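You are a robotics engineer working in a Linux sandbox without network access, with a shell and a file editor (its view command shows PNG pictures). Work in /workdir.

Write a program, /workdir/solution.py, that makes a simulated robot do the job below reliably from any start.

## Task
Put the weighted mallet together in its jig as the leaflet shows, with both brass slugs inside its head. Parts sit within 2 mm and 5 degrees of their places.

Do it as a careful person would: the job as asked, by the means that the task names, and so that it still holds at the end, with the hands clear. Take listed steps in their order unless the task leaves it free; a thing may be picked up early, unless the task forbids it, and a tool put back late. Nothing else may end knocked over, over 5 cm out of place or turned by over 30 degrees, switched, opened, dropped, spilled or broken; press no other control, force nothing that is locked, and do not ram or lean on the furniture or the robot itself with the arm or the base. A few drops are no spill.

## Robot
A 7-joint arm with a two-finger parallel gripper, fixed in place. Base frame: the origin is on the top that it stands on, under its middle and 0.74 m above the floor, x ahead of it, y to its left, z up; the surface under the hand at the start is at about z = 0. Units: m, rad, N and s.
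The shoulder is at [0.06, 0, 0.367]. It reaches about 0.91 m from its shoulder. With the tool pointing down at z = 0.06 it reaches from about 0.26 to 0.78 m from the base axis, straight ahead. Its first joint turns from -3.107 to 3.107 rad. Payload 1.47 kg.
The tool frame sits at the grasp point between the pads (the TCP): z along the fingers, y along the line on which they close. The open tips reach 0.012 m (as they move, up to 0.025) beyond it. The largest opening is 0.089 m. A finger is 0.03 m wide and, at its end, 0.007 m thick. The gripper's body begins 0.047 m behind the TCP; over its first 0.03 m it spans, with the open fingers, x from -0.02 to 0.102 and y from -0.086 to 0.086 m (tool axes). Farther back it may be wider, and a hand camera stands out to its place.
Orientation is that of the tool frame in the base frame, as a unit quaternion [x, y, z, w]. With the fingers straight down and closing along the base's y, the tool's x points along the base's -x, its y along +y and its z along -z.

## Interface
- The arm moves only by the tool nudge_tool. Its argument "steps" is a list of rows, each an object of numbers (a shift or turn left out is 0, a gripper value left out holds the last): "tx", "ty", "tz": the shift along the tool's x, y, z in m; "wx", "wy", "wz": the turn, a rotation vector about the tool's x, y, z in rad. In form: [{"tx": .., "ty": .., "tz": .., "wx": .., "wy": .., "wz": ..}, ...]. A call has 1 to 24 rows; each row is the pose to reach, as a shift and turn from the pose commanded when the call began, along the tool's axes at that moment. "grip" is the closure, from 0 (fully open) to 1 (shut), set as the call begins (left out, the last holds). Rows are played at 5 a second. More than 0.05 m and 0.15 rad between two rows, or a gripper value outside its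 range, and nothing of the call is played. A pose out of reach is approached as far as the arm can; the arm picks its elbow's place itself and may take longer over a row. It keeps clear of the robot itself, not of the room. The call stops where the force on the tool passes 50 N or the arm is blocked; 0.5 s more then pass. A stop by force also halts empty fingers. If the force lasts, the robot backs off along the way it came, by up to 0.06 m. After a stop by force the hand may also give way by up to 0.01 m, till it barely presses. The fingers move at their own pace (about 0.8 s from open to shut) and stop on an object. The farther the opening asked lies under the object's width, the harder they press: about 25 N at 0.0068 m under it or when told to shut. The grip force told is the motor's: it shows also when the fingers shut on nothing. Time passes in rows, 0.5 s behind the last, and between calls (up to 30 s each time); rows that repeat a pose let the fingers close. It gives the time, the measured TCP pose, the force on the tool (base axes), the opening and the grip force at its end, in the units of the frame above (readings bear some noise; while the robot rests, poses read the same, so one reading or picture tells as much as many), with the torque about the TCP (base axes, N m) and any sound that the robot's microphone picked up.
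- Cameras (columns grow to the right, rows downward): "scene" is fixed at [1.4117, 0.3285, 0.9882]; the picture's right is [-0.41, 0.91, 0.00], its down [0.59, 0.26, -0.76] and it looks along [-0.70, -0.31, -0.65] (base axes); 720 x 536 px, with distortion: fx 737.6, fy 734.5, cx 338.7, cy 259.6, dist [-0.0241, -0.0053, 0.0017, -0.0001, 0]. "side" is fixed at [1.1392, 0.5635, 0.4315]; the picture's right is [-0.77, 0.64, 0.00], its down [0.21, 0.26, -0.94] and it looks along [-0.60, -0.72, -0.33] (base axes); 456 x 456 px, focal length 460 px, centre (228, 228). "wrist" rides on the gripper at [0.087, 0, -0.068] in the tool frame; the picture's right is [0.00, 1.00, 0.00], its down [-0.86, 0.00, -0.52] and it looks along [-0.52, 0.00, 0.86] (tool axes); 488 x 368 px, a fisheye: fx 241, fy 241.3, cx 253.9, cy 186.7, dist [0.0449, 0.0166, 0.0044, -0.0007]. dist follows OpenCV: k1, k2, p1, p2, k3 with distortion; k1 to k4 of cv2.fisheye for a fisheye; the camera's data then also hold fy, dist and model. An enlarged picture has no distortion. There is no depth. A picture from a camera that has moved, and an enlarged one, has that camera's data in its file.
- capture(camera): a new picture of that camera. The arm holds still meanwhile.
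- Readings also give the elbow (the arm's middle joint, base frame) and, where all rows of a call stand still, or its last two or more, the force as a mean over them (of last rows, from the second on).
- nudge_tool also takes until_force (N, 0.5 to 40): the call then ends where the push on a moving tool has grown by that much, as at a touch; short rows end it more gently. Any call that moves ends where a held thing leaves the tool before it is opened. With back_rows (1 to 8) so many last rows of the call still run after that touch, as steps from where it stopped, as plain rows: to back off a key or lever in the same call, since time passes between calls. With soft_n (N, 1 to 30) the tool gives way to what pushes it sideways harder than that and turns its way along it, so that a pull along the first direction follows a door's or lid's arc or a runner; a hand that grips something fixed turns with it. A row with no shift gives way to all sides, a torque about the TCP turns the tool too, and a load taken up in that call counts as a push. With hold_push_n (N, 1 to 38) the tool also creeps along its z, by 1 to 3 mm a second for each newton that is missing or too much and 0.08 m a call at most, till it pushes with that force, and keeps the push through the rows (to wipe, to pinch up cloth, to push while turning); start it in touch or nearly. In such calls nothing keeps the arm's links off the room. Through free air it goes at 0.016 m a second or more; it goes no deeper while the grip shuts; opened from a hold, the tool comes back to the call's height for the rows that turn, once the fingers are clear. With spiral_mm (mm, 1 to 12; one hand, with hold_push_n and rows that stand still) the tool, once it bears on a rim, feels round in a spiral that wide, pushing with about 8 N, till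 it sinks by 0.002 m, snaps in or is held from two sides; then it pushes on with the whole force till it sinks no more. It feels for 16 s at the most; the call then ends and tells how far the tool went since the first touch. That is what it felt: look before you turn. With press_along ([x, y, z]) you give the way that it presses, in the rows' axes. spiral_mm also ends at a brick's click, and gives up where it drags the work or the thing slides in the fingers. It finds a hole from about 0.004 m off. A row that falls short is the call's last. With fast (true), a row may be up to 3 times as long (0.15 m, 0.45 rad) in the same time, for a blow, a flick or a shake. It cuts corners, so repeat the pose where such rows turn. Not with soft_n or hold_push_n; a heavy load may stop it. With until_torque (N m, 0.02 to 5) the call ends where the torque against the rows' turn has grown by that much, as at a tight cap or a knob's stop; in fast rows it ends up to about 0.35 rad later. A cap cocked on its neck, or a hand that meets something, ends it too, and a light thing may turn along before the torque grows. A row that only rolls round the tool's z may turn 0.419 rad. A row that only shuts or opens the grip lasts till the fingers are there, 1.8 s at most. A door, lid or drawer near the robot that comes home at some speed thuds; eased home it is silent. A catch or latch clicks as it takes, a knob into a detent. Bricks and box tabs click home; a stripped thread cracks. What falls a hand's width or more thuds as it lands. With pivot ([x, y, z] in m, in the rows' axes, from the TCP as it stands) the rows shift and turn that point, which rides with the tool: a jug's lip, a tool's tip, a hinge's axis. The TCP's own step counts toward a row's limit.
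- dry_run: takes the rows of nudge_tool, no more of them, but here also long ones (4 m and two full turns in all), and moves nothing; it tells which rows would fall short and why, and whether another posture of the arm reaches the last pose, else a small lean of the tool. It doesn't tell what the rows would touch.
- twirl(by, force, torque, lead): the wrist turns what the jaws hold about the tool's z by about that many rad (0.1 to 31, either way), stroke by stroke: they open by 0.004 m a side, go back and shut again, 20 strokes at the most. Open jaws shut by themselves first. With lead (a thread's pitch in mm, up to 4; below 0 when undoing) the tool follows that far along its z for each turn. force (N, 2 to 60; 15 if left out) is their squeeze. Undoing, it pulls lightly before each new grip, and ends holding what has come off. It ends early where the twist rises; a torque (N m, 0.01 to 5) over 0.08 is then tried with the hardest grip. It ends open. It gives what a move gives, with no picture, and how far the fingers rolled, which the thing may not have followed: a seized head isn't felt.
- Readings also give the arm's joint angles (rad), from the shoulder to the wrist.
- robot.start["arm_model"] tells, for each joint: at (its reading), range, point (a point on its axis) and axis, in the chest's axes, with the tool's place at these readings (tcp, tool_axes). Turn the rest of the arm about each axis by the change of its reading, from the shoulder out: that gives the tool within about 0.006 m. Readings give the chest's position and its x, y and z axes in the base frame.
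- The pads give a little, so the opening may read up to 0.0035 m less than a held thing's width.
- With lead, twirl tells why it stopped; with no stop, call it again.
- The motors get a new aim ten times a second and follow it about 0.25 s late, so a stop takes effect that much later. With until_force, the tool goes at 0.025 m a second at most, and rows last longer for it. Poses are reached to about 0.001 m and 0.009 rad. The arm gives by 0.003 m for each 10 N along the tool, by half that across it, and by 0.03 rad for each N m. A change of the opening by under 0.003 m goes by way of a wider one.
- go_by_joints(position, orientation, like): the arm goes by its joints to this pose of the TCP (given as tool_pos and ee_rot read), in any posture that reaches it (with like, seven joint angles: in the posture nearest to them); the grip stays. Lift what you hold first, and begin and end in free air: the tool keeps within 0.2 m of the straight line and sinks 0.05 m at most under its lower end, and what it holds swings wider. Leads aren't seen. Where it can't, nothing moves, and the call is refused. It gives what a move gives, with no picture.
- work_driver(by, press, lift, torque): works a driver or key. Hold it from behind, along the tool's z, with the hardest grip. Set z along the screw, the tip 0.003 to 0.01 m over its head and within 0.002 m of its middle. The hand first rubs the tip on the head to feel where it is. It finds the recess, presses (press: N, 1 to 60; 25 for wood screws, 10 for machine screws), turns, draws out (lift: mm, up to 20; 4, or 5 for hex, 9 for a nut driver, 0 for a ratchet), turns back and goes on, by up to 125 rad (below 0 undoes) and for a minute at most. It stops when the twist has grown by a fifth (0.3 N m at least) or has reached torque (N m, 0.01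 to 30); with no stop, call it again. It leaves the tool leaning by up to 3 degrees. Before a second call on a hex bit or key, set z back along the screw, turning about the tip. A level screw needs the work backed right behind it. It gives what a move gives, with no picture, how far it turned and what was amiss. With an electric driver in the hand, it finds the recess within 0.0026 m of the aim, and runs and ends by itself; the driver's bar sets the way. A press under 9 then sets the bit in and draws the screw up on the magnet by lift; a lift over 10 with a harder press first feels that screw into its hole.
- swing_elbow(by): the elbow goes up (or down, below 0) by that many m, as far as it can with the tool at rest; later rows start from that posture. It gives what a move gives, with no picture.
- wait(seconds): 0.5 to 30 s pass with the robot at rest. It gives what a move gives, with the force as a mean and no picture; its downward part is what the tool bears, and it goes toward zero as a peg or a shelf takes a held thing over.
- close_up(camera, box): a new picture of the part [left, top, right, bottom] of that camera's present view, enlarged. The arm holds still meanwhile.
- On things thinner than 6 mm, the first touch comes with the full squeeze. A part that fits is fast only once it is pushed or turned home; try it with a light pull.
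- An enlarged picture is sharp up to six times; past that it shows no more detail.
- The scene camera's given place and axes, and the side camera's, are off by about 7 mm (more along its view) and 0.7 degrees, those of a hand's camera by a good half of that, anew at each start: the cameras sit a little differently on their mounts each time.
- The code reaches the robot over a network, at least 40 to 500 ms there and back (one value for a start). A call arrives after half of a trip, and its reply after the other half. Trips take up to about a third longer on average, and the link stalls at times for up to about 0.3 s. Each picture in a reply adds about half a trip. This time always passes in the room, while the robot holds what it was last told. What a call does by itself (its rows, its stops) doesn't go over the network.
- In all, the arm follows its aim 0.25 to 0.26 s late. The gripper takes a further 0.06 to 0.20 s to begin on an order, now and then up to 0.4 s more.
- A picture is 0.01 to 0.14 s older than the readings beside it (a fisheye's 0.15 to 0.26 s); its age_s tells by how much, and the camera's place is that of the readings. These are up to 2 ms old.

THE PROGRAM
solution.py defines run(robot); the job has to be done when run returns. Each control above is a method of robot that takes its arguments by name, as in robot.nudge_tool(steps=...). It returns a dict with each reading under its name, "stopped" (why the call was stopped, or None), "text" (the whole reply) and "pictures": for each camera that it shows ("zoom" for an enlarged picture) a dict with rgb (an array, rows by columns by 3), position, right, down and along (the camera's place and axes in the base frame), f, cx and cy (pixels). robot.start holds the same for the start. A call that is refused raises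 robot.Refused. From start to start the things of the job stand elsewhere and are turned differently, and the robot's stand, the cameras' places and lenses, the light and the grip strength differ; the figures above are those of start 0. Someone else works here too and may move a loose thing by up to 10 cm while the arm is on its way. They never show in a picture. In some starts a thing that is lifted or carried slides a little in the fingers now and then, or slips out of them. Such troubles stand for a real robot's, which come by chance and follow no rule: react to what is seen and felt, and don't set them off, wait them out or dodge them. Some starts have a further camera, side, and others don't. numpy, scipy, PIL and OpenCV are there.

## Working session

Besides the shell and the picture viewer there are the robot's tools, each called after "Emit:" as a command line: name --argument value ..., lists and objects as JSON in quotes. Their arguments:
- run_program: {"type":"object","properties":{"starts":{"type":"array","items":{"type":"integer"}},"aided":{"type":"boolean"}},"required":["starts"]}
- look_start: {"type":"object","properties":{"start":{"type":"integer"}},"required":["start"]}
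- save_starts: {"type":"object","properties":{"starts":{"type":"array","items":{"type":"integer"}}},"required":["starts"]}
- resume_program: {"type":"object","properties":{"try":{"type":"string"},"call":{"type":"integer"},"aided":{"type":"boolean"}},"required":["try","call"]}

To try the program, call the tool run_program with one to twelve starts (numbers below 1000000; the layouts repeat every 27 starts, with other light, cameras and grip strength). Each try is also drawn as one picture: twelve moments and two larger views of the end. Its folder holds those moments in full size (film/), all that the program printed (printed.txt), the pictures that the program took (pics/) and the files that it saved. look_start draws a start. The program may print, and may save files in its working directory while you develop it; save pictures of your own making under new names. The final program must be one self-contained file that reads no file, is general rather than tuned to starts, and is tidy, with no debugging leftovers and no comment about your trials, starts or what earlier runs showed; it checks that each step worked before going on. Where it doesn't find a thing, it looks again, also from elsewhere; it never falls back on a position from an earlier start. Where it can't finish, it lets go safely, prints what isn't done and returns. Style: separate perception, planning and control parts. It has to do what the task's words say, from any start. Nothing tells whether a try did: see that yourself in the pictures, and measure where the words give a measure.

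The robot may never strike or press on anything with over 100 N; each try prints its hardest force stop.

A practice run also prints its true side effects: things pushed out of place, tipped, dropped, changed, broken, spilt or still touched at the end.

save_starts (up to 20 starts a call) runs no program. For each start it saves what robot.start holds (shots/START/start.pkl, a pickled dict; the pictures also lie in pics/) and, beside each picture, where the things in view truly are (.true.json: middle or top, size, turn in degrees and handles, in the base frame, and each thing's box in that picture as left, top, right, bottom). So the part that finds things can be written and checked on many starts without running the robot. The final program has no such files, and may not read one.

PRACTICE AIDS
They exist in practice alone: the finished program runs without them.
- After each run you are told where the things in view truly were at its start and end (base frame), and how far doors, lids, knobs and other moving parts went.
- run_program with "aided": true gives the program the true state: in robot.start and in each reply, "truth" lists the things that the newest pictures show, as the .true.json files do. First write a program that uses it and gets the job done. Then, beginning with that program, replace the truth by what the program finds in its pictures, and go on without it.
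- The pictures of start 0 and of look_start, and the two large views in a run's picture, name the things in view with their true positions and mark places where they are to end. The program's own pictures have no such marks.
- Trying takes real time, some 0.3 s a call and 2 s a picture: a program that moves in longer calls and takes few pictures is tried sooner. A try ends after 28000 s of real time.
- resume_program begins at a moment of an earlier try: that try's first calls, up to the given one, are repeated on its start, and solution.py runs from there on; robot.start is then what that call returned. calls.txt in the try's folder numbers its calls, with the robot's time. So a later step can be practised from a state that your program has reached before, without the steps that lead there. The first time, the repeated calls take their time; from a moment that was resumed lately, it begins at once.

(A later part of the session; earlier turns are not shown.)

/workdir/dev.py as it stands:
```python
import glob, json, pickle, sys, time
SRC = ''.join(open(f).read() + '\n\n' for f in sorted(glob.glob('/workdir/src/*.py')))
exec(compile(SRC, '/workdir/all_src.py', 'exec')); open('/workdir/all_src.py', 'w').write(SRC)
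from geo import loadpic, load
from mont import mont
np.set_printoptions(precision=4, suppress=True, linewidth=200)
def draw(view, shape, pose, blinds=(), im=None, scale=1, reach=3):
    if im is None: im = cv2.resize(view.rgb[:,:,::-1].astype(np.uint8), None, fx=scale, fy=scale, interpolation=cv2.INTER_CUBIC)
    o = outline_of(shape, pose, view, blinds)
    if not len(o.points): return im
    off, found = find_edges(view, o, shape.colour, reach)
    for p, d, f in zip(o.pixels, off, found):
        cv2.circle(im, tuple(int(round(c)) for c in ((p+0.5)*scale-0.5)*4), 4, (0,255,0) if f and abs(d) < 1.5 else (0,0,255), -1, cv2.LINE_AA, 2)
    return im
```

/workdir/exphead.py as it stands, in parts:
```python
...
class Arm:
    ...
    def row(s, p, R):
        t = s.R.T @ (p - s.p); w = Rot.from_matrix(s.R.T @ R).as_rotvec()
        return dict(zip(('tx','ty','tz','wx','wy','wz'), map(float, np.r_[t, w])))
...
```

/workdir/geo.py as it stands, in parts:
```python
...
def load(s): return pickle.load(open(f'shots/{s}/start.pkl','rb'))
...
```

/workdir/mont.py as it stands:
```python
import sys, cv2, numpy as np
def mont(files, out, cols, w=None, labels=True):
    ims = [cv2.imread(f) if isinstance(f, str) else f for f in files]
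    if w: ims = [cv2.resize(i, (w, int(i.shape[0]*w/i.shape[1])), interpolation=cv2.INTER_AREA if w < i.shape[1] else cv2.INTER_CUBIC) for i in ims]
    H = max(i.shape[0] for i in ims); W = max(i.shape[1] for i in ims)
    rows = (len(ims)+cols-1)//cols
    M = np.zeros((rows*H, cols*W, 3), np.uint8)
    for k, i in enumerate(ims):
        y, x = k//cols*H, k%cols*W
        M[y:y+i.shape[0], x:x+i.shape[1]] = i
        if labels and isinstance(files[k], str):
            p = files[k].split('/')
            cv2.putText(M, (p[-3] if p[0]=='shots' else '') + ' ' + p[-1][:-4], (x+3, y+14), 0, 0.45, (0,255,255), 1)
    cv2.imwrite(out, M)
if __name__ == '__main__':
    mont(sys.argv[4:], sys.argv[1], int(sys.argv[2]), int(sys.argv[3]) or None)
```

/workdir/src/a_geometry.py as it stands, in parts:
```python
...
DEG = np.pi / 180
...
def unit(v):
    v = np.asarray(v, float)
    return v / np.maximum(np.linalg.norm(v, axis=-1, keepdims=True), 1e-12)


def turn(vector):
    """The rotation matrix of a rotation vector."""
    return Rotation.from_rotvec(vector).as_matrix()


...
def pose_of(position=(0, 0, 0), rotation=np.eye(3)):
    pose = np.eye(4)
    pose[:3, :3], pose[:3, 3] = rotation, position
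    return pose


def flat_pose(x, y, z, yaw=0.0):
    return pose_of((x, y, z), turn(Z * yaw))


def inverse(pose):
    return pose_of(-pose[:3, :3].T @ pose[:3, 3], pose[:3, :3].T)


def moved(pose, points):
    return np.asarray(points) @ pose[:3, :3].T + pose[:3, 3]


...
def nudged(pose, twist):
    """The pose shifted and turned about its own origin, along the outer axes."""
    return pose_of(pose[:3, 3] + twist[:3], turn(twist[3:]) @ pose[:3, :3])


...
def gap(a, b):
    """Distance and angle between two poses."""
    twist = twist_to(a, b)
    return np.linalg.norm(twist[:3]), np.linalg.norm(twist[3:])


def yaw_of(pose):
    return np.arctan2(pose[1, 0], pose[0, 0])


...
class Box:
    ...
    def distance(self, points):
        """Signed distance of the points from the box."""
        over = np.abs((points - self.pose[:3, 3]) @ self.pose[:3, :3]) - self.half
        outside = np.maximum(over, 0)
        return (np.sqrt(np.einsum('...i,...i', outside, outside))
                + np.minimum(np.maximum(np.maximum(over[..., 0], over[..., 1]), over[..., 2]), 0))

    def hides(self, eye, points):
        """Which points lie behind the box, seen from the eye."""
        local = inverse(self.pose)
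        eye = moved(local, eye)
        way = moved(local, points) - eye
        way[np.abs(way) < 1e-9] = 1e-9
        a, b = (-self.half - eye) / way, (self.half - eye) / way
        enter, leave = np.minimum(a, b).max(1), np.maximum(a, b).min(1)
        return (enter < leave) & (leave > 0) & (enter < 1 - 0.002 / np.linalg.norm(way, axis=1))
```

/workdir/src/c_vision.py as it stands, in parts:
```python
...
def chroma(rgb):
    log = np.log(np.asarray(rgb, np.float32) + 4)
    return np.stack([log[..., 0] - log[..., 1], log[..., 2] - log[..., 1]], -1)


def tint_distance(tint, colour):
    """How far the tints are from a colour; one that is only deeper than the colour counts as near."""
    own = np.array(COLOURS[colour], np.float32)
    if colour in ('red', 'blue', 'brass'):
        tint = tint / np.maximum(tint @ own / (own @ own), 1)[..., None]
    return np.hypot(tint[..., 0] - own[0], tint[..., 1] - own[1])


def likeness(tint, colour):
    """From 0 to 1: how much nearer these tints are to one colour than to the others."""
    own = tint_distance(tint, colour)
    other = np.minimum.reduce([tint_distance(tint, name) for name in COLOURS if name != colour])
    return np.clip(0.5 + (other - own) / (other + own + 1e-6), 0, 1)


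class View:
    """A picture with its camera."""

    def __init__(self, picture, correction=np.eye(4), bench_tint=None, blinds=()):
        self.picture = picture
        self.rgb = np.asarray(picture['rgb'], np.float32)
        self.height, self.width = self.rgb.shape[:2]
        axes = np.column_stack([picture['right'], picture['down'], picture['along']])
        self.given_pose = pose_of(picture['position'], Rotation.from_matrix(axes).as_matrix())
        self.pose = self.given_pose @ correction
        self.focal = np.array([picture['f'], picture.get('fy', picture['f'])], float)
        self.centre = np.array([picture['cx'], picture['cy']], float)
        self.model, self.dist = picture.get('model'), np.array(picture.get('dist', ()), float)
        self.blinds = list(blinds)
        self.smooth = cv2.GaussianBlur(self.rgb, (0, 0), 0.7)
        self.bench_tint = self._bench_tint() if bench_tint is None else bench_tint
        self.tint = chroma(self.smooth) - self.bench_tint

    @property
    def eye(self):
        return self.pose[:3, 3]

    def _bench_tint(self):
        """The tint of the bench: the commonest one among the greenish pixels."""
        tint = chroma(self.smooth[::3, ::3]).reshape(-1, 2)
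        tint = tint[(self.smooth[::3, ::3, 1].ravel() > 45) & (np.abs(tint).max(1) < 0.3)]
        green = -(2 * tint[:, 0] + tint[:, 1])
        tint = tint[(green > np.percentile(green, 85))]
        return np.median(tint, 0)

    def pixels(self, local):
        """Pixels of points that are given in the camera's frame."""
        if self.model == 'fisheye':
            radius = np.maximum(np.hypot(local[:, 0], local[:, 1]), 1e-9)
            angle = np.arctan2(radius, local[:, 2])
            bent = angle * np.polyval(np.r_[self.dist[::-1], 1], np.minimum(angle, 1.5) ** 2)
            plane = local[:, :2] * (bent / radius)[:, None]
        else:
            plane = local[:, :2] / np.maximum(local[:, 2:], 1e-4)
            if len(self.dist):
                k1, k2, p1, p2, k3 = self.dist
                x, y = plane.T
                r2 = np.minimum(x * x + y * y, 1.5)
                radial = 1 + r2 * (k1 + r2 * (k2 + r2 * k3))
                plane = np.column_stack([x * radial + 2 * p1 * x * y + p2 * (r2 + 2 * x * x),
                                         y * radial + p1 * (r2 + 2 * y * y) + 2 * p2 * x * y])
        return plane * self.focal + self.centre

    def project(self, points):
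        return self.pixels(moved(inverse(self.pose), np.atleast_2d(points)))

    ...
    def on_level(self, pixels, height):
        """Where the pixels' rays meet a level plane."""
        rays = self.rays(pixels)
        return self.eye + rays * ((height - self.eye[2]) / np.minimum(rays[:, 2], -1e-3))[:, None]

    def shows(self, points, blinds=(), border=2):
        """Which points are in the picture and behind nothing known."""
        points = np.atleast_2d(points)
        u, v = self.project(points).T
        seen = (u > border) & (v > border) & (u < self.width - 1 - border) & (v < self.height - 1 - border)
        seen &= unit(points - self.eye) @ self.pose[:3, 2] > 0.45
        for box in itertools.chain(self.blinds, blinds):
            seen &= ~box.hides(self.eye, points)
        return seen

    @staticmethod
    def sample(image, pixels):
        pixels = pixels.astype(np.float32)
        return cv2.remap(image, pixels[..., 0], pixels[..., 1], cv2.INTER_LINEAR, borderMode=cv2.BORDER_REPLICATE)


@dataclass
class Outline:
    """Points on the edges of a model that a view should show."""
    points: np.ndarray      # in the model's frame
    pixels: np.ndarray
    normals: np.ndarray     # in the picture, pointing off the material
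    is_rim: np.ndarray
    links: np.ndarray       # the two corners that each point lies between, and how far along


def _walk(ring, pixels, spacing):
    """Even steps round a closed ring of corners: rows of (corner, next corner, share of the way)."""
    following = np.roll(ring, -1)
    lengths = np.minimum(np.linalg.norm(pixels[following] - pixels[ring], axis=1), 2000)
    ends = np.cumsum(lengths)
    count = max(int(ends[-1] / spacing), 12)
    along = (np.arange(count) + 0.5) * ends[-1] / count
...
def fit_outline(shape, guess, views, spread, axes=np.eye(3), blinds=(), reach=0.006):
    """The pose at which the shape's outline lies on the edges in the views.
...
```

```bash
cd /workdir
python3 - <<'EOF'
s = open('src/a_geometry.py').read()
s = s.replace('''@dataclass
class Box:
    pose: np.ndarray
    half: np.ndarray

    @staticmethod
    def between(low, high):
        low, high = np.array(low, float), np.array(high, float)
        return Box(pose_of((low + high) / 2), np.abs(high - low) / 2)

    def at(self, pose):
        return Box(pose @ self.pose, self.half)

    def corners(self):
        return moved(self.pose, np.array(list(itertools.product((-1, 1), repeat=3))) * self.half)
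''', '''def grid(*ranges):
    """All combinations of the given values, one to a row."""
    return np.array(list(itertools.product(*ranges)), float)


@dataclass
class Box:
    """A box; with a rounding, the space within that distance of it."""
    pose: np.ndarray
    half: np.ndarray
    rounding: float = 0.0

    @staticmethod
    def between(low, high, rounding=0.0):
        low, high = np.array(low, float), np.array(high, float)
        return Box(pose_of((low + high) / 2), np.abs(high - low) / 2, rounding)

    def at(self, pose):
        return Box(pose @ self.pose, self.half, self.rounding)

    def grown(self, by):
        return Box(self.pose, self.half, self.rounding + by)

    def corners(self):
        return moved(self.pose, grid(*[(-1, 1)] * 3) * (self.half + self.rounding))
''')
s = s.replace("""        return (np.sqrt(np.einsum('...i,...i', outside, outside))
""", """        return (np.sqrt(np.einsum('...i,...i', outside, outside)) - self.rounding
""")
s = s.replace("""        a, b = (-self.half - eye) / way, (self.half - eye) / way
        enter, leave = np.minimum(a, b).max(1), np.maximum(a, b).min(1)
        return (enter < leave) & (leave > 0) & (enter < 1 - 0.002 / np.linalg.norm(way, axis=1))""", """        half = self.half + self.rounding
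        a, b = (-half - eye) / way, (half - eye) / way
        enter, leave = np.minimum(a, b).max(1), np.maximum(a, b).min(1)
        return (enter < leave) & (enter > 0) & (enter < 1 - 0.002 / np.linalg.norm(way, axis=1))""")
open('src/a_geometry.py','w').write(s)
EOF
cat > src/b_models.py <<'EOF'
# =============================================================================
# Models of the things
# =============================================================================

HALF_TURNS = [np.eye(3)] + [turn(axis * np.pi) for axis in (X, Y, Z)]
ROD_TURNS = [flip @ turn(Z * angle) for flip in HALF_TURNS[:2] for angle in np.arange(24) * 15 * DEG]
COUNTERSINK = 0.001


def circle(radius, level, count=24):
    angles = np.arange(count) * 2 * np.pi / count
    return np.column_stack([radius * np.cos(angles), radius * np.sin(angles), np.full(count, level)])


def block(low, high):
    return Box.between(low, high).corners()


def rod(radius, length, bevel):
    return np.vstack([circle(r, side * z) for side in (-1, 1)
                      for r, z in ((radius, length / 2 - bevel), (radius - bevel, length / 2))])


def bar(stations, height=0.024, bevel=0.0015):
    """A piece with bevelled edges whose half widths are given at stations along x."""
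    ends = {stations[0][0]: bevel, stations[-1][0]: -bevel}
    return [point for x, half in stations for a in (-1, 1) for b in (-1, 1)
            for point in ((x, a * half, b * (height / 2 - bevel)),
                          (x + ends.get(x, 0), a * (half - bevel), b * height / 2))]


def post(x, y, radius, low, high):
    """A box that is rounded into an upright rod."""
    return Box.between((x, y, low + radius / 2), (x, y, high - radius / 2), radius)


class Shape:
    """A thing made of convex pieces, with round holes through it along its z.

    turns are the rotations that leave it looking the same; lies are the ways, other than
    upright, in which it can come to rest.
    """

    def __init__(self, name, colour, pieces, holes=(), boxes=None, turns=(np.eye(3),), lies=()):
        self.name, self.colour = name, colour
        self.turns = [pose_of(rotation=rotation) for rotation in turns]
        self.rests = [np.eye(3)] + [turn(axis * np.pi / 2) for axis in lies]
        self.is_round = len(turns) > 4
        groups = [np.asarray(piece, float) for piece in pieces]
        low, high = np.vstack(groups).min(0), np.vstack(groups).max(0)
        self.size = high - low
        self.boxes = boxes or [Box.between(group.min(0), group.max(0)) for group in groups]
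        sides = []
        for x, y, radius in holes:
            for side, level in ((1, high[2] - COUNTERSINK), (-1, low[2] + COUNTERSINK)):
                groups.append(circle(radius, level)[::side] + (x, y, 0))
                sides.append(side)
        self.corners = np.vstack(groups)
        indices = np.split(np.arange(len(self.corners)), np.cumsum([len(group) for group in groups])[:-1])
        self.pieces = indices[:len(pieces)]
        self.rims = list(zip(indices[len(pieces):], sides))

    def boxes_at(self, pose):
        return [box.at(pose) for box in self.boxes]

    def lowest(self, pose):
        return moved(pose, self.corners)[:, 2].min()

    def nearest_turn(self, pose, wanted):
        """The pose among those that look like this one which is turned least from the wanted one."""
        if self.is_round:
            axis = pose[:3, 2] * (1 if pose[:3, 2] @ wanted[:3, 2] >= 0 else -1)
            swing = Rotation.align_vectors([axis], [wanted[:3, 2]])[0].as_matrix()
            return pose_of(pose[:3, 3], swing @ wanted[:3, :3])
        return min((pose @ same for same in self.turns), key=lambda option: gap(option, wanted)[1])


# The jig's frame lies on the bench under the middle of the head, with x along the handle.
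JIG_TOP = 0.012
HOLE_X, HOLE_Y = 0.0185, 0.0385
NECK_TO_MIDDLE = 0.1023
RACK_SLOTS = [pose_of((x, 0, 0.022)) for x in (-0.063, -0.021, 0.021, 0.063)]


def _stops():
    profile = [(0, 0.0117), (0.0097, 0.0117), (0.0097, 0.0201), (0.002, 0.0201), (0, 0.0175)]
    for a, b in grid((-1, 1), (-1, 1)):
        yield [(a * (0.0287 + u), b * y, z) for u, z in profile for y in (0.0452, 0.0729)]
        yield [(a * x, b * (0.0632 + u), z) for u, z in profile for x in (0.0127, 0.0287)]


STOPS = Shape('jig', 'blue', [*_stops(), block((0.2253, -0.029, JIG_TOP), (0.2493, 0.029, 0.029))])
JIG_PLATE = Shape('jig plate', 'grey', [block((-0.0545, -0.0845, 0), (0.2645, 0.0845, JIG_TOP))])
RACK = Shape('rack', 'grey', [block((-0.085, -0.022, -0.011), (0.085, 0.022, 0.011))], turns=HALF_TURNS[::3])
CHEEK = Shape('cheek', 'walnut', [block((-0.028, -0.0625, -0.008), (0.028, 0.0625, 0.008))],
              [(a * HOLE_X, b * HOLE_Y, 0.0053) for a in (-1, 1) for b in (-1, 1)], turns=HALF_TURNS, lies=[Y])
CORE = Shape('core', 'red', [block((-0.028, -0.024, -0.012), (0.028, 0.024, 0.012))],
             [(-HOLE_X, 0, 0.0053), (HOLE_X, 0, 0.0053), (0, 0, 0.0094)], turns=HALF_TURNS, lies=[X, Y])
DOWEL = Shape('dowel', 'maple', [rod(0.005, 0.056, 0.0013)], boxes=[post(0, 0, 0.005, -0.027, 0.027)],
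              turns=ROD_TURNS, lies=[Y])
SLUG = Shape('slug', 'brass', [rod(0.0089, 0.023, 0.001)], boxes=[post(0, 0, 0.009, -0.009, 0.009)],
             turns=ROD_TURNS, lies=[Y])
HANDLE = Shape('handle', 'maple',
               [bar([(-0.1435, 0.016), (-0.1405, 0.019), (-0.132, 0.019)]),
                bar([(-0.134, 0.0139), (-0.0707, 0.0139)]),
                bar([(-0.0727, 0.019), (-0.0618, 0.019), (-0.0273, 0.0134)]),
                bar([(-0.0293, 0.0134), (0.05, 0.0139)]),
                bar([(0.048, 0.0139), (0.1234, 0.0174), (0.1385, 0.016), (0.1435, 0.011)])],
               turns=HALF_TURNS[:2], lies=[X])
PART_COUNTS = {CHEEK: 2, DOWEL: 4, CORE: 2, SLUG: 2, HANDLE: 1}

# The leaflet is a board that leans back on a foot, facing its frame's -y.
BOARD_POSE = pose_of((0, -0.0945, 0.001), turn(X * 60 * DEG))
BOARD = Box.between((-0.21, 0, -0.002), (0.21, 0.304, 0.002)).at(BOARD_POSE)
LEAFLET = Shape('leaflet', 'grey', [BOARD.corners()],
                boxes=[BOARD, Box.between((-0.21, -0.0965, 0), (0.21, 0.0965, 0.004)),
                       Box.between((-0.17, 0, 0), (0.17, 0.09, 0.16))])
WALL = Box.between((-2, 0, -0.1), (2, 0.3, 2))

# The robot's own stand: plate, pedestal, pole and the column of the arm.
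SHOULDER = np.array([0.06, 0, 0.367])
STAND = [Box.between((-0.135, -0.135, 0.065), (0.135, 0.21, 0.1)),
         Box.between((-0.075, -0.075, 0), (0.075, 0.075, 0.02), 0.035),
         post(-0.1, 0.17, 0.045, 0.1, 0.13), post(-0.1, 0.17, 0.03, 0.1, 1.5),
         post(0.06, 0, 0.063, 0.1, 0.42)]

# The hand, in the tool's frame.
CAMERA_MOUNT = pose_of((0.0866, 0, -0.0673), np.column_stack([Y, unit((-0.8557, 0, -0.5175)),
                                                              unit((-0.5175, 0, 0.8557))]))
FULL_OPENING = 0.089
PAD_HALF_WIDTH, PAD_LENGTH, PAD_THICKNESS = 0.015, 0.037, 0.007


def tip_reach(opening):
    """How far the finger tips reach beyond the TCP; they swing on links 55 mm long."""
    return np.sqrt(0.055 ** 2 - (opening / 2 - 0.009) ** 2) - 0.03


def hand_blinds(opening):
    """Boxes round what the hand hides from its own camera."""
    half, tip = opening / 2, tip_reach(opening)
    boxes = [Box.between((-0.025, -0.09, -0.15), (0.021, 0.09, -0.046))]
    for side in (-1, 1):
        boxes += [Box.between((-0.016, side * (half - 0.0006), -0.05), (0.016, side * (half + 0.008), tip + 0.001)),
                  Box.between((-0.01, side * half, -0.05), (0.01, side * (half + 0.015), tip - 0.008)),
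                  Box.between((-0.015, side * half * 0.6, -0.05), (0.015, side * (half + 0.035), tip - 0.04))]
    return boxes


@dataclass(eq=False)
class Thing:
    shape: Shape
    pose: np.ndarray
    doubt: float = 0.0      # how far off the pose may be

    @property
    def position(self):
        return self.pose[:3, 3]

    def boxes(self):
        return self.shape.boxes_at(self.pose)


class World:
    """Where everything is, as far as is known."""

    def __init__(self):
        self.jig = self.leaflet = self.wall = None
        self.rack = None
        self.loose = []
        self.built = []

    def fixtures(self):
        return STOPS.boxes_at(self.jig) + JIG_PLATE.boxes_at(self.jig) if self.jig is not None else []

    def backdrop(self):
        boxes = LEAFLET.boxes_at(self.leaflet) if self.leaflet is not None else []
        return boxes + ([WALL.at(self.wall)] if self.wall is not None else [])

    def things(self, but=()):
        return [thing for thing in self.loose + self.built + [self.rack] if thing and thing not in but]

    def blinds(self, but=()):
        """What may hide something from a camera."""
        return STAND + self.backdrop() + self.fixtures() + [box for thing in self.things(but) for box in thing.boxes()]

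    def missing(self, shape):
        return PART_COUNTS[shape] - sum(thing.shape is shape for thing in self.loose + self.built)

    def floor_under(self, point):
        """The level of the bench, or of the jig's plate, at this point."""
        on_jig = self.jig is not None and JIG_PLATE.boxes_at(self.jig)[0].distance(np.r_[point[:2], 0.005]) < 0
        return JIG_TOP if on_jig else 0.0
EOF
python3 - <<'EOF'
s = open('src/c_vision.py').read()
i = s.index("    def _bench_tint"); j = s.index("    def pixels")
s = s[:i] + '''    def _bench_tint(self):
        """The tint of the bench: the commonest one near that of the greenest pixels."""
        tint = chroma(self.smooth[::3, ::3]).reshape(-1, 2)
        tint = tint[(self.smooth[::3, ::3, 1].ravel() > 45) & (np.abs(tint).max(1) < 0.3)]
        green = -(2 * tint[:, 0] + tint[:, 1])
        middle = np.median(tint[green >= np.percentile(green, 85)], 0)
        for _ in range(6):
            middle = np.median(tint[np.linalg.norm(tint - middle, axis=1) < 0.06], 0)
        return middle

    def mask(self, colour):
        """For each pixel, from 0 to 1, how much it looks like the colour."""
        if colour not in self._masks:
            light = self.smooth.mean(2)
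            if colour == 'paper':
                bench = np.median(light[self.mask('bench') > 0.7])
                mask = (tint_distance(self.tint, 'grey') < 0.11) * np.clip(2.5 * (light / bench - 1.15), 0, 1)
            else:
                mask = likeness(self.tint, colour) * (light > 14)
            self._masks[colour] = mask.astype(np.float32)
        return self._masks[colour]

''' + s[j:]
s = s.replace("        self.tint = chroma(self.smooth) - self.bench_tint\n", "        self.tint = chroma(self.smooth) - self.bench_tint\n        self._masks = {}\n")
s = s.replace("""    def __init__(self, picture, correction=np.eye(4), bench_tint=None, blinds=()):
        self.picture = picture
""", """    def __init__(self, picture, correction=np.eye(4), bench_tint=None, blinds=(), doubt=0.025):
        self.doubt = doubt      # how far off a place on the bench may be seen
""")
s = s.replace('''    @staticmethod
    def sample(image, pixels):
        pixels = pixels.astype(np.float32)
        return cv2.remap(image, pixels[..., 0], pixels[..., 1], cv2.INTER_LINEAR, borderMode=cv2.BORDER_REPLICATE)
''', '''    @staticmethod
    def sample(image, pixels):
        """The image's values at a two-dimensional array of pixels."""
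        pixels = pixels.astype(np.float32)
        return cv2.remap(image, pixels[..., 0], pixels[..., 1], cv2.INTER_LINEAR, borderMode=cv2.BORDER_REPLICATE)

    def looks(self, points, colour):
        """From 0 to 1, how much the picture has the colour at each point."""
        u, v = np.round(self.project(points)).astype(int).T
        return self.mask(colour)[np.clip(v, 0, self.height - 1), np.clip(u, 0, self.width - 1)]

    def silhouette(self, pieces):
        """The pixels that convex pieces cover, each given by its corners."""
        image = np.zeros((self.height, self.width), np.uint8)
        for corners in pieces:
            hull = cv2.convexHull(np.clip(self.project(corners), -3000, 3000).astype(np.float32))
            cv2.fillConvexPoly(image, np.round(hull * 8).astype(np.int32), 1, shift=3)
        return image > 0
''')
open('src/c_vision.py','w').write(s)
EOF
cat > src/d_finding.py <<'EOF'
# =============================================================================
# Perception: finding the things
# =============================================================================

ON_LEVEL = np.array([1, 1, 1e-3, 1e-3, 1e-3, 1])     # frees a resting thing to slide and to turn only
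FARTHEST = 0.93                                      # nothing beyond this distance from the shoulder belongs to the job


def search_level(views, marks, cell, yaws, blinds=(), around=SHOULDER, radius=FARTHEST):
    """The flat pose at which marked points best show their colours, and its score from -1 to 1.

    marks are rows of (points on one level, colour, weight); a weight below 0 asks for another colour.
    """
    size = max(np.linalg.norm(points[:, :2], axis=1).max() for points, _, _ in marks)
    half = int(size / cell) + 2
    steps = np.arange(-int(radius / cell) - half, int(radius / cell) + half + 1) * cell
    xs, ys = np.meshgrid(around[0] + steps, around[1] + steps)
    evidence = []
    for points, colour, _ in marks:
        places = np.column_stack([xs.ravel(), ys.ravel(), np.full(xs.size, points[0, 2])])
        votes, voters = np.zeros(xs.size), np.full(xs.size, 0.2)
        for view in views:
            seen = np.flatnonzero(view.shows(places))
            seen = seen[view.shows(places[seen], blinds)]
            if len(seen):
                votes[seen] += 2 * view.looks(places[seen], colour) - 1
                voters[seen] += 1
        evidence.append((votes / voters).reshape(xs.shape).astype(np.float32))
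    too_far = np.hypot(xs - around[0], ys - around[1]) > radius
    best = (-1.0, None)
    for yaw in yaws:
        score = np.zeros(xs.shape, np.float32)
        for (points, _, weight), layer in zip(marks, evidence):
            kernel = np.zeros((2 * half + 1, 2 * half + 1), np.float32)
            u, v = np.round(moved(flat_pose(0, 0, 0, yaw), points)[:, :2] / cell).astype(int).T + half
            np.add.at(kernel, (v, u), weight / len(points))
            score += cv2.filter2D(layer, -1, kernel)
        score[too_far] = -np.inf
        top = np.unravel_index(score.argmax(), score.shape)
        if score[top] > best[0]:
            best = (score[top], flat_pose(xs[top], ys[top], 0, yaw))
    return best[1], best[0] / sum(abs(weight) for _, _, weight in marks)


def frame_points(x0, x1, y0, y1, level, step):
    """Points along the four sides of a rectangle."""
    xs, ys = (np.linspace(a, b, int((b - a) / step) + 2) for a, b in ((x0, x1), (y0, y1)))
    return np.vstack([grid(xs, (y0, y1), [level]), grid((x0, x1), ys, [level])])


def find_jig(view):
    """The jig's pose and a score, from the pattern of its blue stops on the grey plate."""
    count, _, sizes, centres = cv2.connectedComponentsWithStats((view.mask('blue') > 0.6).astype(np.uint8))
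    largest = [k for k in np.argsort(-sizes[:, 4]) if k and sizes[k, 4] > 12][:25]
    if len(largest) < 2:
        return None, 0.0
    blobs = view.on_level(centres[largest], 0.018)[:, :2]
    pattern = np.vstack([grid((-0.029, 0.029), (-0.0625, 0.0625)), [(0.237, 0)]])
    blue = np.array([box.pose[:3, 3] + Z * box.half[2] for box in STOPS.boxes + STOPS.boxes[-1:] * 3])
    grey = grid(np.linspace(0.06, 0.2, 5), (-0.06, 0, 0.06), [JIG_TOP])
    bench = frame_points(-0.08, 0.29, -0.11, 0.11, 0, 0.05)
    best = (None, 0.0)
    for a, b in itertools.permutations(blobs, 2):
        for p, q in itertools.combinations(pattern, 2):
            if abs(np.linalg.norm(b - a) - np.linalg.norm(q - p)) < 0.015:
                pose = flat_pose(0, 0, 0, np.arctan2(*(b - a)[::-1]) - np.arctan2(*(q - p)[::-1]))
                pose[:2, 3] = (a + b) / 2 - pose[:2, :2] @ (p + q) / 2
                score = np.prod([np.mean(view.looks(moved(pose, points), colour) * view.shows(moved(pose, points)))
                                 for points, colour in ((blue, 'blue'), (grey, 'grey'), (bench, 'bench'))])
                if score > best[1] and np.linalg.norm(pose[:2, 3] - SHOULDER[:2]) < FARTHEST:
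                    best = (pose, score)
    if best[0] is None:
        return best
    fit = fit_outline(STOPS, best[0], [view], 0.02 * ON_LEVEL * (1, 1, 1, 1, 1, 5), reach=0.008)
    return fit.pose, best[1] * fit.support


def find_leaflet(views, jig):
    """The leaflet's pose and a score: a white, leaning board with bench before it."""
    marks = []
    for up in (0.01, 0.1, 0.2, 0.29):
        marks.append((moved(BOARD_POSE, grid(np.linspace(-0.195, 0.195, 14), [up], [0])), 'paper', 1))
        marks.append((moved(BOARD_POSE, grid((-0.235, 0.235), [up], [0])), 'paper', -0.5))
    marks.append((moved(BOARD_POSE, grid(np.linspace(-0.19, 0.19, 14), [0.335], [0])), 'paper', -1))
    marks.append((grid(np.linspace(-0.19, 0.19, 14), [-0.12], [0]), 'bench', 2))
    pose, score = search_level(views, marks, 0.0125, np.arange(0, 360, 5) * DEG, STAND, jig[:3, 3], 0.6)
    best = min(view.doubt for view in views)
    for group in (views, [view for view in views if view.doubt <= best]):
        fit = fit_outline(LEAFLET, pose, group, 0.02 * ON_LEVEL * (1, 1, 1, 1, 1, 4), blinds=STAND, reach=0.015)
        if fit.count > 30 and fit.support > 0.2:
            pose = fit.pose
    return pose, score


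def find_wall(views, leaflet):
    """The foot of the wall behind the leaflet, where the bench ends."""
    along = np.r_[np.linspace(-0.6, -0.24, 13), np.linspace(0.24, 0.6, 13)]
    blinds = STAND + LEAFLET.boxes_at(leaflet)

    def contrast(pose):
        total = 0.0
        for across, sign in (((-0.06, -0.04, -0.025), 1), ((0.005, 0.03, 0.06), -1)):
            points = moved(pose, grid(along, across, [0]))
            total += sign * sum(np.sum((2 * view.looks(points, 'bench') - 1) * view.shows(points, blinds))
                                for view in views)
        return total

    return max((leaflet @ flat_pose(0, back, 0, yaw * DEG) for back in np.arange(0.1, 0.26, 0.015)
                for yaw in range(-15, 16, 3)), key=contrast)


def find_rack(view, world):
    """The rack, from a grey block of its size on the bench, or None."""
    mask = (view.mask('grey') > 0.6) & (view.smooth.mean(2) > 0.55 * np.median(view.smooth))
    mask |= cv2.dilate(mask.astype(np.uint8), np.ones((5, 5), np.uint8)).astype(bool) & (view.mask('maple') > 0.6)
    found = match_blobs(view, RACK, mask, world, [RACK.rests[0]], least=0.6)
    return max(found, key=lambda pair: pair[1])[0] if found else None


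def find_parts(view, shape, world, toppled=False):
    """The loose parts of one shape that the view shows. Dowels stand in the rack unless toppled."""
    found = []
    if shape is DOWEL and world.rack:
        for slot in RACK_SLOTS:
            pose = world.rack.pose @ slot
            axis = moved(pose, grid([0], [0], np.linspace(0.002, 0.026, 7)))
            if view.doubt < 0.01 and view.shows(axis, STAND).all() and np.mean(view.looks(axis, 'maple')) > 0.6:
                found.append(Thing(DOWEL, pose, max(view.doubt, world.rack.doubt)))
    rests = shape.rests[(shape is DOWEL) * (not toppled):] if toppled or shape is not DOWEL else []
    if rests:
        matches = match_blobs(view, shape, view.mask(shape.colour) > 0.55, world, rests if toppled else rests[:1])
        found += [thing for thing, _ in matches
                  if all(np.linalg.norm(thing.position - other.position) > 0.03 for other in found)]
    return found


def overlap(view, shape, pose, blob, blinds):
    """Shared area over joint area of a blob and a shape's silhouette, leaving out what is hidden."""
    drawn = view.silhouette([moved(pose, shape.corners[piece]) for piece in shape.pieces])
    extra = np.argwhere(drawn & ~blob)[:, ::-1]
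    missed = len(extra)
    if missed and blinds is not None:
        some = extra[::max(missed // 200, 1)]
        missed *= np.mean(view.shows(view.on_level(some, pose[2, 3]), blinds, border=-1))
    return np.count_nonzero(drawn & blob) / (np.count_nonzero(blob) + missed)


def match_blobs(view, shape, mask, world, rests, least=0.66):
    """Pairs of a thing and its score, for the blobs of the mask that have the shape's form."""
    blinds = STAND + world.backdrop()
    mask = cv2.morphologyEx(mask.astype(np.uint8), cv2.MORPH_OPEN, np.ones((2, 2), np.uint8))
    if shape is RACK and world.jig is not None:
        plate = JIG_PLATE.boxes_at(world.jig)[0].grown(0.003)
        mask[view.silhouette([plate.corners()]) & (view.doubt < 0.01)] = 0
    count, labels, sizes, centres = cv2.connectedComponentsWithStats(mask, connectivity=4)
    found = []
    for k in np.flatnonzero(sizes[1:, 4] > 15) + 1:
        place = view.on_level(centres[k], 0.015)[0]
        distance = np.linalg.norm(place - view.eye)
        area = sizes[k, 4] * (distance / view.focal[0]) ** 2
        faces = np.prod(shape.size) / shape.size
        if (not 0.25 * faces.min() < area < 1.6 * np.linalg.norm(faces) or not view.shows(place, blinds)[0]
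                or np.linalg.norm(place[:2] - SHOULDER[:2]) > FARTHEST):
            continue
        blob = ndimage.binary_fill_holes(labels == k)
        if any(np.count_nonzero(view.silhouette([box.corners() for box in thing.boxes()]) & blob) > 0.3 * sizes[k, 4]
               for thing in world.built if thing.shape.colour == shape.colour):
            continue
        pose, score = max((_match_blob(view, shape, rest, blob, world, blinds) for rest in rests),
                          key=lambda match: match[1])
        if score > least and _stands_free(view, shape, pose, world):
            found.append((Thing(shape, pose, view.doubt + distance / view.focal[0]), score))
    return found


def _match_blob(view, shape, rest, blob, world, blinds):
    """The best pose of the shape, resting in one way, for a blob, and how well it matches."""
    pixels = np.argwhere(blob)[:, ::-1]
    half_height = -shape.lowest(pose_of(rotation=rest))
    level = half_height + world.floor_under(view.on_level(pixels.mean(0), half_height)[0])
    points = view.on_level(pixels[::max(len(pixels) // 400, 1)], level)[:, :2].astype(np.float32)
    middle, _, angle = cv2.minAreaRect(points)
    if shape.is_round and rest[2, 2] > 0.5:
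        yaws = [0]
    else:
        yaws = angle + np.arange(0, 360 if shape is HANDLE else 180, 90 if shape.size.max() > 0.1 else 15)
    poses = [flat_pose(*middle, level, yaw * DEG) @ pose_of(rotation=rest) for yaw in yaws]
    poses.sort(key=lambda pose: -overlap(view, shape, pose, blob, None))
    best = (poses[0], overlap(view, shape, poses[0], blob, blinds))
    if best[1] < 0.35 or len(pixels) < 150:
        return best
    options = []
    for pose in poses[:1] if len(poses) < 3 else [poses[0], nudged(poses[0], np.r_[0, 0, 0, Z * np.pi / 2])
                                                  if shape is CORE else poses[1]]:
        fit = fit_outline(shape, pose, [view], 0.02 * ON_LEVEL * (1, 1, 1, 1, 1, 15), blinds=blinds, reach=0.008)
        options.append((fit.pose, overlap(view, shape, fit.pose, blob, blinds) + 0.2 * (fit.support - 0.7)))
    return max(options, key=lambda option: option[1])


def _stands_free(view, shape, pose, world):
    """Whether there is bench or jig round the shape, as there is round a part of this job."""
    corners = moved(pose, shape.corners)
    reach = np.ptp(corners[:, :2], axis=0).max() / 2 + 0.03
    ring = circle(reach, 0) + np.r_[pose[:2, 3], 0]
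    ring = ring[view.shows(ring, STAND + world.backdrop())]
    on_jig = np.array([world.floor_under(point) > 0 for point in ring])
    return len(ring) > 5 and np.mean((view.looks(ring, 'bench') > 0.5) | on_jig) > 0.4
EOF
cat > t_find.py <<'EOF'
from dev import *
def truth(s):
    T = {}
    for f in glob.glob(f'shots/{s}/pics/*.true.json'):
        for t in json.load(open(f))['things']: T[(t['name'].split()[-1], tuple(t['centre']))] = t
    return T
out = {}; ims = []
for s in map(int, sys.argv[1:]) if len(sys.argv) > 1 else range(20):
    st = load(s); T = truth(s); t0 = time.time()
    V = {c: View(p, doubt=0.015 if c == 'wrist' else 0.025) for c, p in st['pictures'].items()}
    w = V['wrist']; w.blinds = [b.at(w.pose @ inverse(CAMERA_MOUNT)) for b in hand_blinds(0.089)]
    W = World(); J = {c: find_jig(v) for c, v in V.items()}
    W.jig = max(J.values(), key=lambda j: j[1])[0]; t1 = time.time()
    W.leaflet, sc = find_leaflet([V['scene'], w], W.jig); t2 = time.time()
    W.wall = find_wall([V['scene'], w], W.leaflet); t3 = time.time()
    lt = [t for k, t in T.items() if k[0] == 'leaflet']
    le = (np.round((W.leaflet[:2,3]-lt[0]['centre'][:2])*1e3), round((yaw_of(W.leaflet)/DEG-lt[0]['yaw']+180)%360-180,1)) if lt else None
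    rel = inverse(W.leaflet) @ W.wall
    print(s, 'jig', {c: round(float(j[1]),2) for c, j in J.items()}, W.jig[:2,3].round(3), round(yaw_of(W.jig)/DEG), 'leaf %.2f' % sc, le, 'wall %.3f %.0f (jig %.0f)' % (rel[1,3], yaw_of(rel)/DEG, yaw_of(inverse(W.jig)@W.wall)/DEG), 't %.1f %.1f %.1f' % (t1-t0, t2-t1, t3-t2))
    out[s] = (W.jig, W.leaflet, W.wall)
    line = ''
    for c, v in V.items():
        found = [x for sh in (CHEEK, CORE, SLUG, HANDLE) for x in find_parts(v, sh, W)] + [x for x in [find_rack(v, W)] if x]
        line += f'  {c}:'
        for x in found:
            c2 = [np.array(k[1]) for k in T if k[0] == x.shape.name] or [np.mean([k[1] for k in T if k[0]=='dowel'], 0)]
            e = min(np.linalg.norm((x.position-p)[:2]) for p in c2)
            line += f' {x.shape.name[:2]}{e*1e3:.0f}' + ('!!' if e > .04 else '')
    print(line, 't %.1f' % (time.time()-t3))
    im = draw(V['scene'], LEAFLET, W.leaflet); draw(V['scene'], STOPS, W.jig, im=im)
    for p in V['scene'].project(moved(W.wall, grid(np.linspace(-.6,.6,40),[0],[0]))): cv2.circle(im, tuple(map(int, np.clip(p,-999,9999))), 2, (255,0,255), -1)
    ims.append(im)
if len(sys.argv) == 1: pickle.dump(out, open('v/fix.pkl','wb'))
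mont(ims, 'v/a.png', 5, 384)
EOF
python3 t_find.py
```

```text
0 jig {'scene': 0.79, 'wrist': 0.23, 'side': 0.41} [ 0.531 -0.171] 180 leaf 0.65 (array([ 4., -1.]), np.float64(-0.4)) wall 0.235 15 (jig 17) t 1.2 2.9 1.0
  scene: ch11 ch8 co11 co9 ha891!! ha7 ra19  wrist: ch9 ch9 co3 co14 ha6  side: ch18 ch10 co18 co9 ha16 ra36 t 3.2
1 jig {'scene': 0.83, 'wrist': 0.44, 'side': 0.55} [0.518 0.226] 180 leaf 0.70 None wall 0.100 15 (jig 13) t 0.7 2.2 0.6
  scene: ch3 ch1 co2 co2 ha2 ra6  wrist: ch2 ch1 co2 co2 ra6  side: ch20 ch11 co15 co17 ha23 ra7 t 2.7
2 jig {'scene': 0.92, 'wrist': 0.71, 'side': 0.95} [ 0.536 -0.206] 135 leaf 0.63 (array([0., 1.]), np.float64(0.3)) wall 0.160 -0 (jig 0) t 0.7 2.2 0.6
  scene: ch3 ch5 co2 co5 ha7 ra8  wrist: ch6 ch8 co5 co7 ha3  side: ch9 co10 ha12 ha950!! ra8 t 3.7
3 jig {'scene': 0.88, 'wrist': 0.19, 'side': 0.6} [ 0.456 -0.143] 135 leaf 0.38 (array([-204.,  -10.]), np.float64(78.0)) wall 0.130 -15 (jig 60) t 1.1 2.8 1.0
  scene: ch6 ch8 co6 co7 ha1054!! ra5  wrist: ch6 ch7 co7 co6  side: ch21 ch16 co18 co19 ha18 ra20 t 4.1
4 jig {'scene': 0.77, 'wrist': 0.63, 'side': 0.57} [ 0.446 -0.203] 134 leaf 0.56 None wall 0.175 6 (jig 1) t 1.2 2.7 1.2
  scene: ch18 ch10 co6 co5 ha12 ra17  wrist: ch10 ch13 co16 ha12 ra25  side: co19 co11 ha15 ra2 t 3.7
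5 jig {'scene': 0.66, 'wrist': 0.28, 'side': 0.54} [0.415 0.222] -180 leaf 0.52 (array([71.,  9.]), np.float64(0.6)) wall 0.145 9 (jig 20) t 1.1 3.1 1.0
  scene: ch10 ch10 co10 co13 sl6 ha7 ra8  wrist: ch3 ch1 co4 ha5  side: ch23 ch24 co31 co19 ha31 ra35 t 3.1
6 jig {'scene': 0.52, 'wrist': 0.91, 'side': 0.34} [0.486 0.176] -135 leaf 0.62 None wall 0.130 -3 (jig 1) t 0.7 2.5 0.9
  scene: ch27 ch13 co19 co18 ha24 ra56!!  wrist: ch4 ch6 co7 co9 ha9 ra6  side: co50!! ha37 ra35 t 2.9
7 jig {'scene': 0.9, 'wrist': 0.16, 'side': 0.87} [ 0.4   -0.279] 135 leaf 0.60 None wall 0.115 -0 (jig 4) t 1.1 2.6 0.9
  scene: ch13 ch12 co14 co12 ha12 ra17  wrist: ch6 ch7 co7 ha8  side: ch8 ch11 co11 co13 ha18 ra8 t 3.6
8 jig {'scene': 0.6, 'wrist': 0.87, 'side': 0.43} [0.482 0.174] -135 leaf 0.58 None wall 0.160 3 (jig 6) t 0.9 3.0 0.9
  scene: ch18 ch19 co21 co18 ha29  wrist: ch8 ch12 co13 co20  side: co47!! co30 ha48!! t 4.3
9 jig {'scene': 0.87, 'wrist': 0.57, 'side': 0.72} [0.43 0.12] 180 leaf 0.68 None wall 0.130 3 (jig 7) t 1.1 2.6 1.0
  scene: ch11 ch12 co13 co16 ha13 ra12  wrist: ch8 ch11 ra38  side: ch11 ch8 co7 co7 ha8 ra11 t 3.6
10 jig {'scene': 0.87, 'wrist': 0.83, 'side': 0.71} [ 0.461 -0.212] 135 leaf 0.50 (array([ 40., -40.]), np.float64(-0.1)) wall 0.115 -0 (jig -2) t 1.1 2.8 0.8
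  scene: ch8 ch6 co10 co9 ha11 ra3  wrist: ch1 ch1 co2 co2 ha4  side: ch6 ch5 co4 co4 ha4 ra6 t 3.8
11 jig {'scene': 0.69, 'wrist': 0.58, 'side': 0.49} [ 0.39 -0.07] -45 leaf 0.57 (array([-5., -3.]), np.float64(0.2)) wall 0.220 -3 (jig -0) t 0.8 2.6 0.9
  scene: ch9 ch5 co13 co13 ha10 ra5  wrist: co6 ha6 ra6  side: ch12 co20 ha5 ra5 t 3.2
12 jig {'scene': 0.69, 'wrist': 0.58, 'side': 0.41} [0.22  0.168] -90 leaf 0.75 (array([-1., -7.]), np.float64(-0.3)) wall 0.145 -9 (jig -2) t 1.0 2.3 0.7
  scene: ch6 co8 co7 ha277!! ha7 ra3  wrist: ch2 co4 co4 ha4  side: ch11 ch7 co9 co8 ha9 ha285!! t 2.6
13 jig {'scene': 0.8, 'wrist': 0.78, 'side': 0.22} [0.345 0.023] -135 leaf 0.68 (array([-6.,  1.]), np.float64(0.2)) wall 0.175 6 (jig 0) t 0.7 2.1 0.6
  scene: ch8 ch5 co7 co7 ha871!! ha9 ha407!!  wrist: ch8  side: ch32 ha32 ra9 t 2.3
14 jig {'scene': 0.82, 'wrist': 0.02, 'side': 0.15} [0.358 0.032] -135 leaf 0.65 (array([ 4., -5.]), np.float64(0.8)) wall 0.100 -3 (jig -3) t 0.6 2.1 0.8
  scene: ch7 ch8 co8 co10 ha9 ra11  wrist: ch2 ch5 co6 co10 ha11  side: ch22 ch20 ha16 ha893!! ra12 t 3.4
15 jig {'scene': 0.6, 'wrist': 0.14, 'side': 0.58} [0.412 0.085] -135 leaf 0.63 (array([-1., -5.]), np.float64(0.3)) wall 0.130 3 (jig 1) t 0.8 2.7 1.1
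  scene: ch14 ch11 co16 co13 ha19 ra33  wrist: co1 ha1  side: ch4 ch4 co5 co4 ha5 ra8 t 3.8
16 jig {'scene': 0.8, 'wrist': 0.46, 'side': 0.63} [ 0.458 -0.226] 180 leaf 0.69 (array([3., 1.]), np.float64(0.2)) wall 0.175 -9 (jig 1) t 0.7 2.2 0.7
  scene: ch10 ch9 co9 co8 ha10  wrist: co6 ha6  side: ch8 ch6 co5 co6 ha8 t 3.7
17 jig {'scene': 0.89, 'wrist': 0.67, 'side': 0.52} [ 0.451 -0.153] 135 leaf 0.56 (array([ 3., -2.]), np.float64(-0.6)) wall 0.160 -6 (jig 2) t 0.7 2.1 0.6
  scene: ch18 ch15 co22 co20 ha22 ra15  wrist: ch1 ch4 co6 co9  side: ch9 ch6 co16 co4 sl2 t 2.3
18 jig {'scene': 0.79, 'wrist': 0.72, 'side': 0.79} [ 0.45 -0.13] 135 leaf 0.50 (array([119., -91.]), np.float64(-0.4)) wall 0.115 6 (jig 13) t 0.7 2.1 0.6
  scene: ch23 ch17 co27 co22 ha18 ra13  wrist: ch2 ch8 co5 co7 ha4 ra9  side: ch12 co12 ha7 ra8 t 2.9
19 jig {'scene': 0.75, 'wrist': 0.59, 'side': 0.92} [ 0.274 -0.38 ] 90 leaf 0.53 None wall 0.220 15 (jig 35) t 0.7 2.0 0.7
  scene: ch16 ch16 co18 co16 ha19 ra21  wrist: ch2 ch1 ha51!! ra11  side: ch9 ch9 co8 co11 ha14 ha927!! ra8 t 2.8
```

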